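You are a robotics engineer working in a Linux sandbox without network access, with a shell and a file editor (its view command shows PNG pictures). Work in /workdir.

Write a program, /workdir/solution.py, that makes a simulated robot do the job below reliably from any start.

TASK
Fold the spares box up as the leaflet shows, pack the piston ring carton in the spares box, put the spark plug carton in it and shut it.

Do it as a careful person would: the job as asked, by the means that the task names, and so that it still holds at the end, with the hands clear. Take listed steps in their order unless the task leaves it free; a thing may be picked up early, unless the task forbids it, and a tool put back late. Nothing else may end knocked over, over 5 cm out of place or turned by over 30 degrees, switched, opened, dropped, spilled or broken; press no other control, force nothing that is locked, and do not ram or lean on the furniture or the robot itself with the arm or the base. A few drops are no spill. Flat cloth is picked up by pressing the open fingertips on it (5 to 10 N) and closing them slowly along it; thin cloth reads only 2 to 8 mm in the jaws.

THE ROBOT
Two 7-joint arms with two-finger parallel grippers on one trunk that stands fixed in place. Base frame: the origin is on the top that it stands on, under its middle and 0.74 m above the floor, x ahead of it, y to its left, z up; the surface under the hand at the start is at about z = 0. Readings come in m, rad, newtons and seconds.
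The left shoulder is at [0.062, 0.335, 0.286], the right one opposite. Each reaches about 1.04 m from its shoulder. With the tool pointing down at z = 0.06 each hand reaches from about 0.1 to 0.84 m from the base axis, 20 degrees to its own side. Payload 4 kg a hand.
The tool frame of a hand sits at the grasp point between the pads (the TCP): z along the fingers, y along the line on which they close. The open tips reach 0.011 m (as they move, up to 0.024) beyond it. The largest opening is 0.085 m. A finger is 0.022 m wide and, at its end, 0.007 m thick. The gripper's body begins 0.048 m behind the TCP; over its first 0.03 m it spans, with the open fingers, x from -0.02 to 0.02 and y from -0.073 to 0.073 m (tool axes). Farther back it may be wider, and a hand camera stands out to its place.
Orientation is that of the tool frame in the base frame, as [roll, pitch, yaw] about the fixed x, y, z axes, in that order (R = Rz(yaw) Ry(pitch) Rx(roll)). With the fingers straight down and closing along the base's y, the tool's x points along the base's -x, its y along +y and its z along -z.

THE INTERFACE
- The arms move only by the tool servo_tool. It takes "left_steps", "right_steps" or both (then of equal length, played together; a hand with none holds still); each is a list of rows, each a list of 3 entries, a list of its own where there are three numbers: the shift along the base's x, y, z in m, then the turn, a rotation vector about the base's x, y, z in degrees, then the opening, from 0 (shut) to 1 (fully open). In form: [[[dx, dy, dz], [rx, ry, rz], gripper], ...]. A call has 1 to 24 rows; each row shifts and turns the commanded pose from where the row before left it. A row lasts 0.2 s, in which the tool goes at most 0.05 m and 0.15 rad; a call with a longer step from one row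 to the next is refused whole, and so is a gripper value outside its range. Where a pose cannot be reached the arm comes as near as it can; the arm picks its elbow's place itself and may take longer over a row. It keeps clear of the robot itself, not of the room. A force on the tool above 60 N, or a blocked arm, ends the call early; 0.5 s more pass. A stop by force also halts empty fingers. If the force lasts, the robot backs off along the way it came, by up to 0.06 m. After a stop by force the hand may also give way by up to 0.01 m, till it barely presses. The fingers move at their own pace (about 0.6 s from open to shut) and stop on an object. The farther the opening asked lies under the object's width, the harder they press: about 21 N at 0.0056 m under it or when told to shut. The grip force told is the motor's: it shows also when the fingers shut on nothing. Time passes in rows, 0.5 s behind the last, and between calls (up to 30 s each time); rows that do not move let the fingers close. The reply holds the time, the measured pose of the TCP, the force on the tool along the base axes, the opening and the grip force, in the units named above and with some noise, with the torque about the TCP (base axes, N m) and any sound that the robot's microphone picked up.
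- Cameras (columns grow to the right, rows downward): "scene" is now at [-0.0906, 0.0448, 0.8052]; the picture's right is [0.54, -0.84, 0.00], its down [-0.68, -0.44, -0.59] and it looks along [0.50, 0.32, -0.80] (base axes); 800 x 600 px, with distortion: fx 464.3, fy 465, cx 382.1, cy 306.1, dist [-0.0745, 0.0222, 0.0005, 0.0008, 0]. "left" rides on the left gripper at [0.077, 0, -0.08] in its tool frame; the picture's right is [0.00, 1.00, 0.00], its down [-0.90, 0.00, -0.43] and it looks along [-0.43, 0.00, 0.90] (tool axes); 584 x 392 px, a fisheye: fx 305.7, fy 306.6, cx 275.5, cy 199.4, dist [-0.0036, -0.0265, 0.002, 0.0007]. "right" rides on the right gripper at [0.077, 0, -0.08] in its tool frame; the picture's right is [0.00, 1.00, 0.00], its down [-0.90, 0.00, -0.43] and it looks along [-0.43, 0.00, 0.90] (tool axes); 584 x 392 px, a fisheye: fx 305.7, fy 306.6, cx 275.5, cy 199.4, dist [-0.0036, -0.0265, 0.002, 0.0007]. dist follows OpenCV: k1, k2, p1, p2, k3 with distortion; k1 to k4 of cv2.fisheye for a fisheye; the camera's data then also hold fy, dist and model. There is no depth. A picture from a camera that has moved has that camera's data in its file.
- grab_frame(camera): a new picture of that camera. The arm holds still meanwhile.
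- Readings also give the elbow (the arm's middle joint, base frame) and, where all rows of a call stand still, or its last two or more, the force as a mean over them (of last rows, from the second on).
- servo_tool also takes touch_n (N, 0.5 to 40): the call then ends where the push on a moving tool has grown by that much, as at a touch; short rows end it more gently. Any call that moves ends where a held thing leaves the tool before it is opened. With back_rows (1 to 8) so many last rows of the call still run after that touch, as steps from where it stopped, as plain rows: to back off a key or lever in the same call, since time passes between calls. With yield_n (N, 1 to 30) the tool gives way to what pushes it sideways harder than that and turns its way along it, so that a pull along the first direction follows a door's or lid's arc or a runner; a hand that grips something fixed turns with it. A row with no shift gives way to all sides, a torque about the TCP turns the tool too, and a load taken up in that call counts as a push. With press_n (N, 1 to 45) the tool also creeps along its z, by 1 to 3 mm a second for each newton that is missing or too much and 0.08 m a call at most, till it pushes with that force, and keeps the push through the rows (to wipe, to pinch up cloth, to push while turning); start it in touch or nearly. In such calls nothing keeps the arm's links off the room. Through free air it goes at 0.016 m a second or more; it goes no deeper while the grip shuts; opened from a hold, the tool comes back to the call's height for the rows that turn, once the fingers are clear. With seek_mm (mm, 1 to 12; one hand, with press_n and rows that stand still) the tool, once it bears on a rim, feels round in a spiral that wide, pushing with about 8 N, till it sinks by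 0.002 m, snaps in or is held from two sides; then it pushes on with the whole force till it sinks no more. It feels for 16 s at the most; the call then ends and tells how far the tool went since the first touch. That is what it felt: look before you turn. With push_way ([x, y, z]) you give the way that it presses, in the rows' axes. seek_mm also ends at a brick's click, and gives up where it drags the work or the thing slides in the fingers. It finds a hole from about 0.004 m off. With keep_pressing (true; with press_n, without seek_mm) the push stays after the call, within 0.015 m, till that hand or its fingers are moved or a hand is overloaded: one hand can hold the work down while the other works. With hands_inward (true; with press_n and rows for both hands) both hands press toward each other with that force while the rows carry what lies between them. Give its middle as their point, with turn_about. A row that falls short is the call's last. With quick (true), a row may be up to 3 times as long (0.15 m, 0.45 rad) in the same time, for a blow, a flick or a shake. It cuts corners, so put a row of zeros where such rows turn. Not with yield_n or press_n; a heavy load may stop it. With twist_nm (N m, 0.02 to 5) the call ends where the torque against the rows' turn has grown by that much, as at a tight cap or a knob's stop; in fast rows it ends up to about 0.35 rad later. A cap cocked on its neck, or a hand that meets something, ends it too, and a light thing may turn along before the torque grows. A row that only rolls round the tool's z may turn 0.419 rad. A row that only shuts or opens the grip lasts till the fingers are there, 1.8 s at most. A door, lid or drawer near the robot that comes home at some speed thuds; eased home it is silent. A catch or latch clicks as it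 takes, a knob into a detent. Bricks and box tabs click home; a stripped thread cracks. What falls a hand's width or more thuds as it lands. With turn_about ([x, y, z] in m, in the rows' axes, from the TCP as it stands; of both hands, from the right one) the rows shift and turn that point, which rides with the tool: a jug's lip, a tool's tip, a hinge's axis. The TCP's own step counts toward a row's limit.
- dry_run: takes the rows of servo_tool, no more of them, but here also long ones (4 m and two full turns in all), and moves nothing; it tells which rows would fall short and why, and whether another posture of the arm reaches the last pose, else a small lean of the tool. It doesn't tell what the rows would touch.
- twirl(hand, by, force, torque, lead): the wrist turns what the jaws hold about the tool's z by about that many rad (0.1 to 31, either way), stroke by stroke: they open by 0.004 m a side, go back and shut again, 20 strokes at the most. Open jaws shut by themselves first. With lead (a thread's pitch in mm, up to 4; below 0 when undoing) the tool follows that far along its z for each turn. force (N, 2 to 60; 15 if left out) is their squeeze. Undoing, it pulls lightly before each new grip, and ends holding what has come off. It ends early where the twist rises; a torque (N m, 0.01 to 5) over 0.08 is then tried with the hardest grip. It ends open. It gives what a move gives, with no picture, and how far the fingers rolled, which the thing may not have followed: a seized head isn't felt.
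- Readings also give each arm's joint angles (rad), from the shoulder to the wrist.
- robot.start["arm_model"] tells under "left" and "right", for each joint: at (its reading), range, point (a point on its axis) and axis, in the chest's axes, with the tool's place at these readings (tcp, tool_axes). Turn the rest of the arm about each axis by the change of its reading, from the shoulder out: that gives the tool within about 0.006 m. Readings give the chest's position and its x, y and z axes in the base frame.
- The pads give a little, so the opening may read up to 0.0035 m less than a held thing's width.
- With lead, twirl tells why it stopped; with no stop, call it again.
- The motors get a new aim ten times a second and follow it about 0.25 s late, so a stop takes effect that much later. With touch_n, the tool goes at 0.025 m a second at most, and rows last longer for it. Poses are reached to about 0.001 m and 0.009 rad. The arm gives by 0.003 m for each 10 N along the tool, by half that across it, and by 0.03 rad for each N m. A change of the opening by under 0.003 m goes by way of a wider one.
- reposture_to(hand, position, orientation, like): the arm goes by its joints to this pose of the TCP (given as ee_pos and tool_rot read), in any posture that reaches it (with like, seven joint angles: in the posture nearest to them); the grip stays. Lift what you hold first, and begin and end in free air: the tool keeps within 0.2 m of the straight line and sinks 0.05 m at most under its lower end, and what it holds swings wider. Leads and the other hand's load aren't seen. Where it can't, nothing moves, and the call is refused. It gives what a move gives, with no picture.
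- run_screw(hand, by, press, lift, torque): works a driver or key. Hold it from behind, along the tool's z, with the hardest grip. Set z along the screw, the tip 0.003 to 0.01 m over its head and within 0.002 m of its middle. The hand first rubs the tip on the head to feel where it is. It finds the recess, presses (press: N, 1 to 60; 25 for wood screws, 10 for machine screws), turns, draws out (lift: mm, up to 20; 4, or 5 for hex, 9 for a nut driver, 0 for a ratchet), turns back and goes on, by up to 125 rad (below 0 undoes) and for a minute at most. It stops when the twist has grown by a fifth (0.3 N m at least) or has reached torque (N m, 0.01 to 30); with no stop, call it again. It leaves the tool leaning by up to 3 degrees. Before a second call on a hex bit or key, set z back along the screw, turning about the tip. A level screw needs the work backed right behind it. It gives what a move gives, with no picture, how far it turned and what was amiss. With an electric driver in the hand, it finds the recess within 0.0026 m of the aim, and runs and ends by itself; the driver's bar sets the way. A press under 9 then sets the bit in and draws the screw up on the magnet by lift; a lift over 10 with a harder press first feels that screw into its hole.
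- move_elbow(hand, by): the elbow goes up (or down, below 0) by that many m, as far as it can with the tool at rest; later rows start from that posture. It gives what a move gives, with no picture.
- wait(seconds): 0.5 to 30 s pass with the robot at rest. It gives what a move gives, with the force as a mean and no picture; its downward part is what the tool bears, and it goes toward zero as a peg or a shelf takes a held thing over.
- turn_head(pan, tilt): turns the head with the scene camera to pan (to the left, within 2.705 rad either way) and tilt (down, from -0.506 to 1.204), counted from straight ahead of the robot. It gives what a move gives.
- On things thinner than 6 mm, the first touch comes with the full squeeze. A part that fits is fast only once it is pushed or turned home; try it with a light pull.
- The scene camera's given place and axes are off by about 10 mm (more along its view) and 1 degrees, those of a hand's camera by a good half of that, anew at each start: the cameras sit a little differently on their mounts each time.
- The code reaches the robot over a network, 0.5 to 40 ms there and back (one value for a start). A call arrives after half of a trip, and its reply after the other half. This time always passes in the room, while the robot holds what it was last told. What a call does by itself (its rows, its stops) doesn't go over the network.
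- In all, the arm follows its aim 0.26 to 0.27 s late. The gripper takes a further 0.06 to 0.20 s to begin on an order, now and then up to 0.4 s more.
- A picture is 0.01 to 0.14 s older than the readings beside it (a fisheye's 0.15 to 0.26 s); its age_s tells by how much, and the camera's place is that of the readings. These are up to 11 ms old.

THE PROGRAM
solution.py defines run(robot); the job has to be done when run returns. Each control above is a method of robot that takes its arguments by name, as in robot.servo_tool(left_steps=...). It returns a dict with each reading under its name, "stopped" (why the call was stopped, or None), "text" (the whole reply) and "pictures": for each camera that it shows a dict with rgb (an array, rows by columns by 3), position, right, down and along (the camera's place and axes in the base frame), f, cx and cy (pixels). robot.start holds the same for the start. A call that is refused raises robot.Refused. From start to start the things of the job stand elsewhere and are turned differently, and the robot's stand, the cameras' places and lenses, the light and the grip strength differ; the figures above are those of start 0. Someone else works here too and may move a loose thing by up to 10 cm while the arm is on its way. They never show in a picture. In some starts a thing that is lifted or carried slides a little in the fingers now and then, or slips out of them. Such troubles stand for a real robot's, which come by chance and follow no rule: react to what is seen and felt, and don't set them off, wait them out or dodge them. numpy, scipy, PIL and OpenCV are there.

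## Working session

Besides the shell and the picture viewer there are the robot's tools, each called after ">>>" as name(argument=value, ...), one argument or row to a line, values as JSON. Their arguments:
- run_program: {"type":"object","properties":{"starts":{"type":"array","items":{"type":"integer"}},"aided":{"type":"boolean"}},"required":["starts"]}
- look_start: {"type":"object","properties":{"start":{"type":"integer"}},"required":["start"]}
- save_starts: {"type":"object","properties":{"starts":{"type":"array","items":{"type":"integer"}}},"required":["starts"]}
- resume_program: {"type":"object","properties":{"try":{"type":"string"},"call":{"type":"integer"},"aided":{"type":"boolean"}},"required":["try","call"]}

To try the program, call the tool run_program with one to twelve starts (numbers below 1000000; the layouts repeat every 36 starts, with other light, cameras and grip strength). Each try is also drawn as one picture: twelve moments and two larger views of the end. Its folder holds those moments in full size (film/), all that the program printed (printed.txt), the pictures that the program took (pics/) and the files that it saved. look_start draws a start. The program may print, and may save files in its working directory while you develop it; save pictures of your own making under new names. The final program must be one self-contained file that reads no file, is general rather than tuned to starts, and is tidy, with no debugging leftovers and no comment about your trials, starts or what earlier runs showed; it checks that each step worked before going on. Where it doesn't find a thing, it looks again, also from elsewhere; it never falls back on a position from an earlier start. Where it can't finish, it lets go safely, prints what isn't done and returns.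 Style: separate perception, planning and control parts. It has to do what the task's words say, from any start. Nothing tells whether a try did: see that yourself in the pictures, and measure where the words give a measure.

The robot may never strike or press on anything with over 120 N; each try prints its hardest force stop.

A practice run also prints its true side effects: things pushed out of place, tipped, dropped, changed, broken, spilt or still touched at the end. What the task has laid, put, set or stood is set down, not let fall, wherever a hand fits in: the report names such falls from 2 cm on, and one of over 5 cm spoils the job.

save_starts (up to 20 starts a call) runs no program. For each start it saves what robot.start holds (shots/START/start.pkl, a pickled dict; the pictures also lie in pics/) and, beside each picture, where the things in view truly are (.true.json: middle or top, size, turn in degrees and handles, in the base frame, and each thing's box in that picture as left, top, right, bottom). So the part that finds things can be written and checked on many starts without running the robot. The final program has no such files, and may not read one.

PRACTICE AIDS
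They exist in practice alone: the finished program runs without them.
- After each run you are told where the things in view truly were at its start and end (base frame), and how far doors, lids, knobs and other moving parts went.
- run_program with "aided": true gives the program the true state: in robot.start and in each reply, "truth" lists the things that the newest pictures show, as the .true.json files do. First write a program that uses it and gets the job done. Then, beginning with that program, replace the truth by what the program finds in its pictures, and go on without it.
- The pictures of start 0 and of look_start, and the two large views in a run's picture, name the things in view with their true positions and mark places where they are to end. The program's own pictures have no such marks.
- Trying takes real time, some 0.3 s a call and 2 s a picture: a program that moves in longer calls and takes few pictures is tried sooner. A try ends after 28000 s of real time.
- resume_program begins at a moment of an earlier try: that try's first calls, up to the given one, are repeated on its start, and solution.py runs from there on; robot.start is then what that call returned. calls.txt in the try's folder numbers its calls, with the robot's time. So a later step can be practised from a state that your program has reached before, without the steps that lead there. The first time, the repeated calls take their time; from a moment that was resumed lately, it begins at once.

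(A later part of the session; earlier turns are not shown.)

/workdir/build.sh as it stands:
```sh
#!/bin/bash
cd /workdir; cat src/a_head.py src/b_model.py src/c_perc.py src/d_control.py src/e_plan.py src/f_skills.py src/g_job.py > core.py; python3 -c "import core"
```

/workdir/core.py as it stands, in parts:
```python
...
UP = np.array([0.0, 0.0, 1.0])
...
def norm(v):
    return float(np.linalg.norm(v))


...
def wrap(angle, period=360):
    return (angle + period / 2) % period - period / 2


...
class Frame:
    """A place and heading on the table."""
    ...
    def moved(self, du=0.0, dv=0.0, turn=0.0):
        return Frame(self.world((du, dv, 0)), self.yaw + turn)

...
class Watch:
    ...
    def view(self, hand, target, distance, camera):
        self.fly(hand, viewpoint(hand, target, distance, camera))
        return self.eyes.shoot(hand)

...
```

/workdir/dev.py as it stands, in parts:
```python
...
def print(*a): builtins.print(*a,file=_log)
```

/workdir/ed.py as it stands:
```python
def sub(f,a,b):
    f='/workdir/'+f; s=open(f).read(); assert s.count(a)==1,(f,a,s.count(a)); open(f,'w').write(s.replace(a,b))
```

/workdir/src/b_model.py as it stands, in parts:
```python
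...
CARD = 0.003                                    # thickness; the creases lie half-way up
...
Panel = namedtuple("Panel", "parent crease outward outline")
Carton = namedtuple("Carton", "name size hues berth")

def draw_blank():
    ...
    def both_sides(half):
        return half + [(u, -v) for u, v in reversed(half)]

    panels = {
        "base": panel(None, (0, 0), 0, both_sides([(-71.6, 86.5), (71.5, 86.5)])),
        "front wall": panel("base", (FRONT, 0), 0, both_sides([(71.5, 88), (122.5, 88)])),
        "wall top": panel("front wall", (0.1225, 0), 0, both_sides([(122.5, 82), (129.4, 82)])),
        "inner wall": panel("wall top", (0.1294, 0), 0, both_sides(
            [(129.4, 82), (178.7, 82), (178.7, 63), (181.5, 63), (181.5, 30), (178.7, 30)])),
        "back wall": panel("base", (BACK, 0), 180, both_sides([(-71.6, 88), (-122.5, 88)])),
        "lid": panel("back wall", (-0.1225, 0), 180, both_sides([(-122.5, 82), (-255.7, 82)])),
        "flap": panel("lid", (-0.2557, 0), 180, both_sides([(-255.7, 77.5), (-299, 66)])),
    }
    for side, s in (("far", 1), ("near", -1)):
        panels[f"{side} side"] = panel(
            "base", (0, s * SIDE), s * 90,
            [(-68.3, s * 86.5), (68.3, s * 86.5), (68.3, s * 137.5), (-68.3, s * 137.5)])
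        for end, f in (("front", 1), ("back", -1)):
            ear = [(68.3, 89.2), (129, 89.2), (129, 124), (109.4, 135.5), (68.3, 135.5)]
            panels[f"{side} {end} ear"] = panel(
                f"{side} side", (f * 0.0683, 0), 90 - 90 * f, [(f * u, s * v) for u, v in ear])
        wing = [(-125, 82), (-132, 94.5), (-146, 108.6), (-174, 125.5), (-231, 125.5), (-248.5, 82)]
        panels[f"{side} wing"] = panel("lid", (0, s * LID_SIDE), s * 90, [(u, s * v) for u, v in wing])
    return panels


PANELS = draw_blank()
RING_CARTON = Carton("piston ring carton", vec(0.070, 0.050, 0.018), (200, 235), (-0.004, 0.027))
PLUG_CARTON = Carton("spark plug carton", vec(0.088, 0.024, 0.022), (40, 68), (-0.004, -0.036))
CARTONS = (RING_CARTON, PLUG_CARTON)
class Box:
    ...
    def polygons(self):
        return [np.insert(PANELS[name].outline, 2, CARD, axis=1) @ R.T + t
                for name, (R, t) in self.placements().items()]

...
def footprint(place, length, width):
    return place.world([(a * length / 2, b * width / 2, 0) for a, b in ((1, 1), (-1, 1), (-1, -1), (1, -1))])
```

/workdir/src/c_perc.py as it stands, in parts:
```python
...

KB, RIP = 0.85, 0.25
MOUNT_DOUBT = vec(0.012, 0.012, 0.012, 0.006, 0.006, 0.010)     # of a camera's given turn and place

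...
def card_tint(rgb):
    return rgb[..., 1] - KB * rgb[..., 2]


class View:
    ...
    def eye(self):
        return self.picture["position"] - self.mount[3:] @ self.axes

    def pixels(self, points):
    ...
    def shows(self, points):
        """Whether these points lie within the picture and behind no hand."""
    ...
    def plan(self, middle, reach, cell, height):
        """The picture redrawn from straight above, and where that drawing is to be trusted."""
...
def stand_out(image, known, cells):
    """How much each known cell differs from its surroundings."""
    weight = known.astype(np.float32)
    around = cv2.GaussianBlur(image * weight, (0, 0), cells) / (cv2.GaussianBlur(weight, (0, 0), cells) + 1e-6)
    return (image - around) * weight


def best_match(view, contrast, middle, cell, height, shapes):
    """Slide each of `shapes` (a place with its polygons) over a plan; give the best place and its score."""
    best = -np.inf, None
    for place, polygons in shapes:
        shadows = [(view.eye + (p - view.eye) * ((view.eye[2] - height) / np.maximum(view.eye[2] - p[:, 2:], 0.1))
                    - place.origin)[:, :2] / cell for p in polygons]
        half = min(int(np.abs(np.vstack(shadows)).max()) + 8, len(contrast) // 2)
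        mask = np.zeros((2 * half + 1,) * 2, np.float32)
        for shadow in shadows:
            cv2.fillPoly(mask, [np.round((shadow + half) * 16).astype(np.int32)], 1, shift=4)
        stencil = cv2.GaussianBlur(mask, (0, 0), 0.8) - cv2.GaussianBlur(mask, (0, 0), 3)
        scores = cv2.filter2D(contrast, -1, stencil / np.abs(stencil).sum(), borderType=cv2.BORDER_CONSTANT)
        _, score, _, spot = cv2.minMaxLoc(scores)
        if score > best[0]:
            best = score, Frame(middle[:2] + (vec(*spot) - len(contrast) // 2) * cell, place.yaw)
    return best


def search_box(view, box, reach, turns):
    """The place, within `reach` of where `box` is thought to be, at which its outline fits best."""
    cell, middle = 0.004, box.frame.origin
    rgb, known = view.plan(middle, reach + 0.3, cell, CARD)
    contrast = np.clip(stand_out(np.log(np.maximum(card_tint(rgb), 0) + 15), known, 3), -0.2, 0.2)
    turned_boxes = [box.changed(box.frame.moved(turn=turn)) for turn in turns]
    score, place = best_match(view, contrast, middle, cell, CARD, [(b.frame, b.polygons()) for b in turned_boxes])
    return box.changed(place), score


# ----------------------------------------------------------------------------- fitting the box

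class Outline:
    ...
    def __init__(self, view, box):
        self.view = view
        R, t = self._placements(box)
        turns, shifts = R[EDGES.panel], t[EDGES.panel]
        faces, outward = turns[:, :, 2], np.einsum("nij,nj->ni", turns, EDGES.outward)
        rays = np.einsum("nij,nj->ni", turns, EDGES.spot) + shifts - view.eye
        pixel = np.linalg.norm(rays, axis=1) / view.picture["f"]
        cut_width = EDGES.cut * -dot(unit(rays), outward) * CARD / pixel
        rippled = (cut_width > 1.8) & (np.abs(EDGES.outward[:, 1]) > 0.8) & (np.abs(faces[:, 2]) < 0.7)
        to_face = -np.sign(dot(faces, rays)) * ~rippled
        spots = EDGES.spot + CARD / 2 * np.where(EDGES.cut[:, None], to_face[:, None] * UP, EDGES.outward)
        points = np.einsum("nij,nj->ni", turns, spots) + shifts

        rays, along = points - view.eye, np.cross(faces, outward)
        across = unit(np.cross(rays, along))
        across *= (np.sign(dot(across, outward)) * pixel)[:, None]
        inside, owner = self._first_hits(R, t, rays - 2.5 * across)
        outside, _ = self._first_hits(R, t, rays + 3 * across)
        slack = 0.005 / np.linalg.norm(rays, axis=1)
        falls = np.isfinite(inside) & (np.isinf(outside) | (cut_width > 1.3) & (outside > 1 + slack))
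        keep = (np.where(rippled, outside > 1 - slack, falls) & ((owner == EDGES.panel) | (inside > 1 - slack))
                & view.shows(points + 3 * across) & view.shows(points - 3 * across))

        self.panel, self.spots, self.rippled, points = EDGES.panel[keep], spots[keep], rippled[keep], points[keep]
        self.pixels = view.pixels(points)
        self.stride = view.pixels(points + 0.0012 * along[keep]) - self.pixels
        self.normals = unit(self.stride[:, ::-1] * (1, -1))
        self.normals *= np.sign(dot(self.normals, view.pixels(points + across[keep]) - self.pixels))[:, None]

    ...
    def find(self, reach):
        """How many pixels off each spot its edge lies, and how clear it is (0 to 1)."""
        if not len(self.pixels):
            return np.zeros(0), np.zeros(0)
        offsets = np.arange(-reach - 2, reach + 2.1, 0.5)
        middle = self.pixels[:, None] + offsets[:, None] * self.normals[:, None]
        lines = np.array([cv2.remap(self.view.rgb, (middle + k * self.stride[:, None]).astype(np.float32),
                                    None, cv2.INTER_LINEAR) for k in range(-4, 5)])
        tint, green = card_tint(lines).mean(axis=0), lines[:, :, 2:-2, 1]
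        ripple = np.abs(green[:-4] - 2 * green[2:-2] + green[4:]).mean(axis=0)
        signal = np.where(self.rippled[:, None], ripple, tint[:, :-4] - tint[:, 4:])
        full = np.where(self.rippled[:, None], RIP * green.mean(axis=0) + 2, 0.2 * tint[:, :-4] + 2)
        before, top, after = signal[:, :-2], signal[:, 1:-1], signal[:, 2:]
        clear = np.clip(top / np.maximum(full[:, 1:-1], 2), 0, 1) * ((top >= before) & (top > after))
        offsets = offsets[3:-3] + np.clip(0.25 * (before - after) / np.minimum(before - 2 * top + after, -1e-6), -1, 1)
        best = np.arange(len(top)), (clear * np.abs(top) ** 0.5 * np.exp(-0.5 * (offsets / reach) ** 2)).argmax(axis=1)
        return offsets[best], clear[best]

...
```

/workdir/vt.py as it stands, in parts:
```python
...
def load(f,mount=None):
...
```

View /workdir/v/a.png

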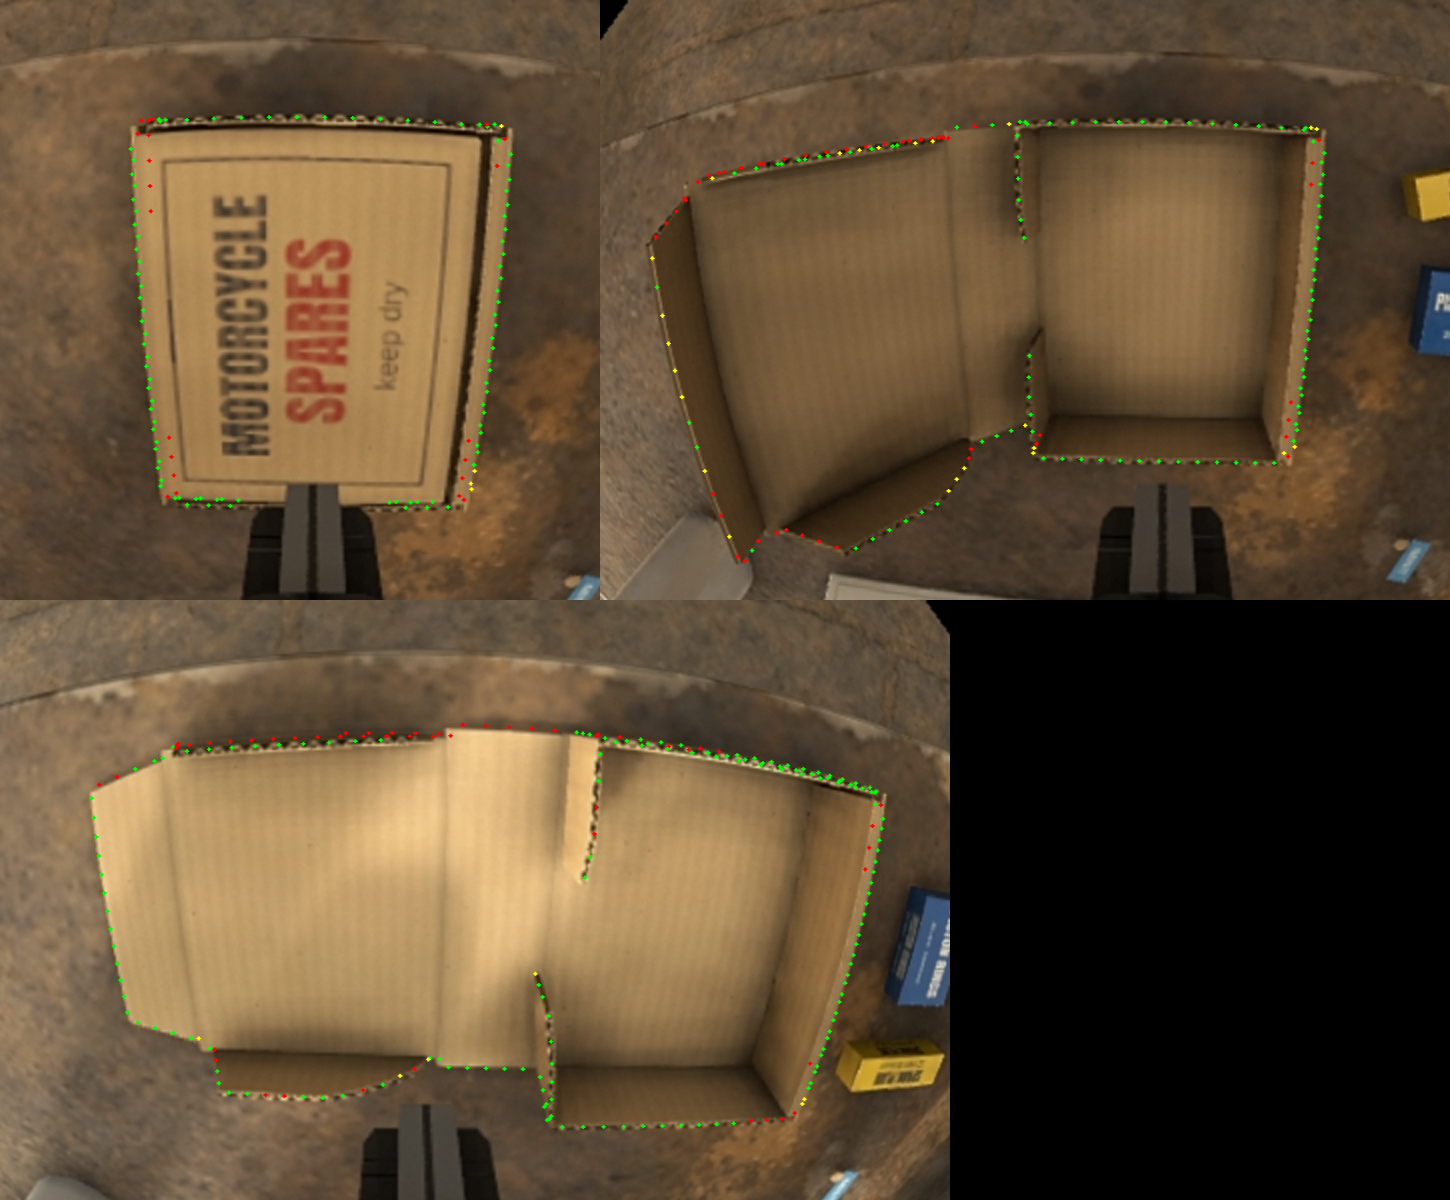

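```bash
cd /workdir && python3 - <<'E'
from ed import sub
sub('src/b_model.py','both_sides([(-71.6, 88), (-122.5, 88)])','both_sides([(-71.6, 86.8), (-122.5, 86.8)])')
sub('src/b_model.py','''            ear = [(68.3, 89.2), (129, 89.2), (129, 124), (109.4, 135.5), (68.3, 135.5)]''','''            ear = [(68.3, 89.8), (127.6 + f, 89.8), (127.6 + f, 124.4), (109.4, 135.5), (68.3, 135.5)]''')
sub('src/b_model.py','"name size hues berth"','"name size tint berth"')
sub('src/b_model.py','(200, 235)','(-1.0, 0.0, 1.0)')
sub('src/b_model.py','(40, 68)','(0.0, 1.0, -1.0)')
sub('src/c_perc.py','slack = 0.005 /','slack = 0.003 /')
sub('src/c_perc.py','KB, RIP = 0.85, 0.25\n','')
sub('src/c_perc.py','KB * rgb','0.85 * rgb')
sub('src/c_perc.py','RIP * green','0.25 * green')
sub('src/c_perc.py','''# ----------------------------------------------------------------------------- fitting the box
''','''def search_carton(view, carton, middle, reach):
    """Where the carton's colour best fills its silhouette, and how well (about 0.5 at best)."""
    def silhouette(place):
        corners = footprint(place, *carton.size[:2])
        corners = np.vstack([corners, corners + UP * carton.size[2]])
        return place, [corners[cv2.convexHull(view.pixels(corners).astype(np.float32), returnPoints=False)[:, 0]]]

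    height, place = 0.7 * carton.size[2], Frame(middle, 90)
    for cell, turns in ((0.003, np.arange(-90, 90, 7.5)), (0.002, np.arange(-90, 90, 5)), (0.0012, range(-6, 7, 2))):
        rgb, known = view.plan(place.origin, reach, cell, height)
        colour = np.clip(rgb @ np.float32(carton.tint) / (rgb.mean(axis=2) + 60), 0, 0.6)
        score, place = best_match(view, stand_out(colour, known, 0.02 / cell) / 0.6, place.origin, cell, height,
                                  [silhouette(place.moved(turn=turn)) for turn in turns], 0.008)
        reach = 0.08
    return place, score


# ----------------------------------------------------------------------------- fitting the box
''')
sub('src/c_perc.py','def best_match(view, contrast, middle, cell, height, shapes):','def best_match(view, contrast, middle, cell, height, shapes, rim):')
sub('src/c_perc.py','''.max()) + 8, len(contrast) // 2)''','''.max() + 2.5 * rim / cell), len(contrast) // 2)''')
sub('src/c_perc.py','cv2.GaussianBlur(mask, (0, 0), 3)','cv2.GaussianBlur(mask, (0, 0), rim / cell)')
sub('src/c_perc.py','''    score, place = best_match(view, contrast, middle, cell, CARD, [(b.frame, b.polygons()) for b in turned_boxes])''','''    score, place = best_match(view, contrast, middle, cell, CARD,
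                              [(b.frame, b.polygons()) for b in turned_boxes], 0.012)''')
E
./build.sh; cat > t5.py <<'E'
from vt import *
from collections import defaultdict
mounts=pickle.load(open('mounts.pkl','rb')); R=defaultdict(list); bad=[]
t0=time.time();n=0
for run in sorted(glob.glob(sys.argv[1] if len(sys.argv)>1 else 'runs/045_*')):
    for f in sorted(glob.glob(run+'/v*_left.pkl')):
        d=load(f,mounts[run]); v=d['view']; kind='hover' if 'confirm_carton' in d['stack'] else 'find' if 'find_cartons' in d['stack'] else 'insp' if d['stage'] in('draw','front','lid up','pack','shut') and 'inspect' in d['stack'] else None
        if not kind: continue
        mid=v.eye-v.axes[2]*v.eye[2]/v.axes[2,2]
        for c in CARTONS:
            t=d['T'].get(c.name)
            if not t: continue
            tp=Frame(t['centre'],t['yaw']); vis=v.shows(footprint(tp,*c.size[:2])+UP*.02).mean()
            if d['stage']=='shut': vis=0
            p,sc=search_carton(v,c,mid,0.4); n+=1; e=norm(p.origin-tp.origin)*1000; a=abs(wrap(p.yaw-tp.yaw,180))
            k=(c.name[:6],kind,'vis' if vis==1 else 'part' if vis>0 else 'hid','hit' if e<25 else 'miss'); R[k].append((sc*100,e,a))
            if k[3]=='miss' and (vis==1 or sc>.15) or k[3]=='hit' and vis==1 and (e>6 or a>6): bad.append((f[9:-9],c.name[:6],round(sc,2),round(e),round(a)))
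for k in sorted(R): E=np.array(R[k]); print(k,len(E),'score',np.percentile(E[:,0],[0,10,50,100]),'err',np.percentile(E[:,1],[50,100]),'ang',np.percentile(E[:,2],[50,100]))
print(bad[:25],len(bad),(time.time()-t0)/n)
E
python3 t5.py
```

```text
('piston', 'find', 'hid', 'miss') 1 score [2.9 2.9 2.9 2.9] err [318.5 318.5] ang [79. 79.]
('piston', 'find', 'part', 'hit') 5 score [ 7.9  9.  11.2 15.8] err [3.7 4.9] ang [1.5 1.5]
('piston', 'find', 'vis', 'hit') 10 score [14.5 18.1 23.3 33.9] err [1.4 2.1] ang [0.8 3. ]
('piston', 'hover', 'hid', 'miss') 3 score [2.4 2.5 2.9 4.3] err [309.6 312.1] ang [72. 75.]
('piston', 'hover', 'part', 'hit') 3 score [14.2 15.6 21.2 25.1] err [1.4 2.3] ang [0. 1.]
('piston', 'hover', 'part', 'miss') 2 score [0.4 0.4 0.7 1.1] err [182.7 231.7] ang [36.2 68.5]
('piston', 'hover', 'vis', 'hit') 24 score [10.7 13.2 20.4 32.5] err [1.7 5.3] ang [0. 3.]
('piston', 'insp', 'hid', 'miss') 3 score [1.4 1.7 2.8 3.3] err [259.4 259.5] ang [72.5 88.5]
('piston', 'insp', 'vis', 'hit') 28 score [15.1 17.7 20.8 32.1] err [1.4 2.8] ang [1. 3.]
('spark ', 'find', 'hid', 'miss') 2 score [5. 5. 5. 5.] err [357.9 552.6] ang [57.2 63.5]
('spark ', 'find', 'part', 'hit') 4 score [ 8.2  8.7 11.1 18.4] err [1.8 3.1] ang [1. 2.]
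('spark ', 'find', 'part', 'miss') 1 score [4.9 4.9 4.9 4.9] err [48.1 48.1] ang [86. 86.]
('spark ', 'find', 'vis', 'hit') 9 score [16.4 17.4 24.3 27.3] err [1.  2.8] ang [0.5 1. ]
('spark ', 'hover', 'hid', 'miss') 3 score [2.7 2.9 3.5 4. ] err [305.4 410.2] ang [56. 78.]
('spark ', 'hover', 'part', 'hit') 8 score [ 8.3 10.1 12.1 18.4] err [ 1.7 14.3] ang [ 0.8 17. ]
('spark ', 'hover', 'part', 'miss') 1 score [3.6 3.6 3.6 3.6] err [381. 381.] ang [53. 53.]
('spark ', 'hover', 'vis', 'hit') 20 score [10.1 11.9 24.2 30. ] err [1.8 3.9] ang [0.8 2. ]
('spark ', 'insp', 'hid', 'miss') 3 score [3.6 3.7 4.1 4.5] err [308.1 326.6] ang [ 8. 46.]
('spark ', 'insp', 'vis', 'hit') 28 score [ 8.4  9.7 19.4 23.8] err [ 1.4 20. ] ang [0.5 2.5]
[('start3/v282', 'spark ', 0.09, 19, 1), ('start30/v282', 'spark ', 0.09, 20, 2)] 2 0.1775475393367719
```

```bash
cd /workdir && ls && wc -l src/*.py harness.py && cat build.sh sm.sh
```

```text
__pycache__
build.sh
cam.py
core.py
dev.py
ed.py
exp_front.py
harness.py
kin.py
lay.py
lg.sh
log.sh
mont.py
mounts.pkl
pics
runs
shots
show.sh
sm.sh
solution.py
src
st.py
start0
t1.py
t2.py
t3.py
t4.py
t5.py
truth.py
v
vt.py
   96 src/a_head.py
   91 src/b_model.py
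  282 src/c_perc.py
  185 src/d_control.py
  119 src/e_plan.py
  351 src/f_skills.py
  141 src/g_job.py
  100 harness.py
 1365 total
#!/bin/bash
cd /workdir; cat src/a_head.py src/b_model.py src/c_perc.py src/d_control.py src/e_plan.py src/f_skills.py src/g_job.py > core.py; python3 -c "import core"
#!/bin/bash
# summary of the last run call (or run number $1)
cd /workdir; n=${1:-$(ls runs | tail -1 | cut -c1-3)}
for d in runs/${n}_*; do echo "## $d"; grep -E "^==" $d/log.txt | tail -1; grep -E "stopped in|short by" $d/log.txt | grep -v "changed by as much" | cut -c1-220; grep -A14 FAILED $d/log.txt | grep -E "FAILED|Setback|Error|Unfin" | cut -c1-150; cat $d/printed.txt 2>/dev/null | head -8 | cut -c1-200; done
```

```bash
cd /workdir && cat src/a_head.py src/b_model.py
```

```text
"""Fold the spares box up from its flat blank, pack the two cartons in it and shut it.

Lengths are in metres, angles in degrees.  The box has a frame of its own: u points from the lid
to the front wall, v to the left of u, z up.  The "far" parts lie at +v, the "near" ones at -v.
"""
import re
from collections import namedtuple

import cv2
import numpy as np
from scipy.spatial.transform import Rotation

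# ============================================================================= geometry

UP = np.array([0.0, 0.0, 1.0])
LEFT, RIGHT = "left", "right"


class Setback(Exception):
    """A step did not go as planned; it may be tried again after a new look."""


class Unfinished(Exception):
    """The job cannot be brought to its end."""


def vec(*values):
    return np.array(values, float)


def norm(v):
    return float(np.linalg.norm(v))


def unit(vectors):
    return vectors / (np.linalg.norm(vectors, axis=-1, keepdims=True) + 1e-12)


def dot(a, b):
    return (a * b).sum(axis=-1)


def turned(axis, angle):
    return cv2.Rodrigues(np.radians(angle) * np.asarray(axis, float))[0]


def rot_x(angle):
    return turned((1, 0, 0), angle)


def rot_y(angle):
    return turned((0, 1, 0), angle)


def rot_z(angle):
    return turned(UP, angle)


def heading(azimuth):
    return vec(np.cos(np.radians(azimuth)), np.sin(np.radians(azimuth)), 0)


def azimuth_of(v):
    return float(np.degrees(np.arctan2(v[1], v[0])))


def wrap(angle, period=360):
    return (angle + period / 2) % period - period / 2


def slope(way, angle):
    """The level direction `way`, raised by `angle`."""
    return way * np.cos(np.radians(angle)) + UP * np.sin(np.radians(angle))


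class Frame:
    """A place and heading on the table."""

    def __init__(self, xy, yaw):
        self.origin = vec(xy[0], xy[1], 0)
        self.yaw = float(yaw)
        self.R = rot_z(yaw)

    def world(self, points):
        return self.origin + np.asarray(points, float) @ self.R.T

    def local(self, points):
        return (np.asarray(points, float) - self.origin) @ self.R

    def moved(self, du=0.0, dv=0.0, turn=0.0):
        return Frame(self.world((du, dv, 0)), self.yaw + turn)

    def near(self, other, distance, angle):
        return norm(self.origin - other.origin) < distance and abs(wrap(self.yaw - other.yaw)) < angle


# ============================================================================= the things of the job

CARD = 0.003                                    # thickness; the creases lie half-way up
FRONT, BACK, SIDE = 0.0715, -0.0716, 0.0865     # where the walls' creases lie
WALL, WALL_TOP, INNER_WALL, LID, FLAP, WING = 0.051, 0.0069, 0.0493, 0.1332, 0.0433, 0.0435
LID_SIDE = 0.082
RIM = 0.054                                     # height of the folded walls

Panel = namedtuple("Panel", "parent crease outward outline")
Carton = namedtuple("Carton", "name size tint berth")


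def draw_blank():
    """The die-cut blank: each panel with its parent, a point of its crease and its outline."""
    def panel(parent, crease, outward, outline):
        corners = np.array(outline, float) / 1000
        if cv2.contourArea(corners.astype(np.float32), oriented=True) < 0:
            corners = corners[::-1]
        return Panel(parent, vec(*crease, CARD / 2), heading(outward), corners)

    def both_sides(half):
        return half + [(u, -v) for u, v in reversed(half)]

    panels = {
        "base": panel(None, (0, 0), 0, both_sides([(-71.6, 86.5), (71.5, 86.5)])),
        "front wall": panel("base", (FRONT, 0), 0, both_sides([(71.5, 88), (122.5, 88)])),
        "wall top": panel("front wall", (0.1225, 0), 0, both_sides([(122.5, 82), (129.4, 82)])),
        "inner wall": panel("wall top", (0.1294, 0), 0, both_sides(
            [(129.4, 82), (178.7, 82), (178.7, 63), (181.5, 63), (181.5, 30), (178.7, 30)])),
        "back wall": panel("base", (BACK, 0), 180, both_sides([(-71.6, 86.8), (-122.5, 86.8)])),
        "lid": panel("back wall", (-0.1225, 0), 180, both_sides([(-122.5, 82), (-255.7, 82)])),
        "flap": panel("lid", (-0.2557, 0), 180, both_sides([(-255.7, 77.5), (-299, 66)])),
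    }
    for side, s in (("far", 1), ("near", -1)):
        panels[f"{side} side"] = panel(
            "base", (0, s * SIDE), s * 90,
            [(-68.3, s * 86.5), (68.3, s * 86.5), (68.3, s * 137.5), (-68.3, s * 137.5)])
        for end, f in (("front", 1), ("back", -1)):
            ear = [(68.3, 89.8), (127.6 + f, 89.8), (127.6 + f, 124.4), (109.4, 135.5), (68.3, 135.5)]
            panels[f"{side} {end} ear"] = panel(
                f"{side} side", (f * 0.0683, 0), 90 - 90 * f, [(f * u, s * v) for u, v in ear])
        wing = [(-125, 82), (-132, 94.5), (-146, 108.6), (-174, 125.5), (-231, 125.5), (-248.5, 82)]
        panels[f"{side} wing"] = panel("lid", (0, s * LID_SIDE), s * 90, [(u, s * v) for u, v in wing])
    return panels


PANELS = draw_blank()
RING_CARTON = Carton("piston ring carton", vec(0.070, 0.050, 0.018), (-1.0, 0.0, 1.0), (-0.004, 0.027))
PLUG_CARTON = Carton("spark plug carton", vec(0.088, 0.024, 0.022), (0.0, 1.0, -1.0), (-0.004, -0.036))
CARTONS = (RING_CARTON, PLUG_CARTON)


class Box:
    """Where the box lies and how far each of its panels is folded."""

    def __init__(self, frame, angles=None):
        self.frame = frame
        self.angles = dict.fromkeys(PANELS, 0.0) if angles is None else dict(angles)

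    def changed(self, frame=None, angles=()):
        return Box(frame or self.frame, {**self.angles, **dict(angles)})

    def placements(self):
        """For each panel the turn and shift that take it from the drawing into the base frame."""
        placed = {}
        for name, panel in PANELS.items():
            if panel.parent is None:
                placed[name] = self.frame.R, self.frame.origin
                continue
            R, t = placed[panel.parent]
            fold = turned(np.cross(panel.outward, UP), self.angles[name])
            placed[name] = R @ fold, t + R @ (panel.crease - fold @ panel.crease)
        return placed

    def polygons(self):
        return [np.insert(PANELS[name].outline, 2, CARD, axis=1) @ R.T + t
                for name, (R, t) in self.placements().items()]

    def rim_points(self):
        """Points all along the outlines of the panels."""
        return np.vstack([corners + share * (np.roll(corners, 1, axis=0) - corners)
                          for corners in self.polygons() for share in (0, 0.25, 0.5, 0.75)])

    def height(self):
        return float(self.rim_points()[:, 2].max())


def footprint(place, length, width):
    return place.world([(a * length / 2, b * width / 2, 0) for a, b in ((1, 1), (-1, 1), (-1, -1), (1, -1))])
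```

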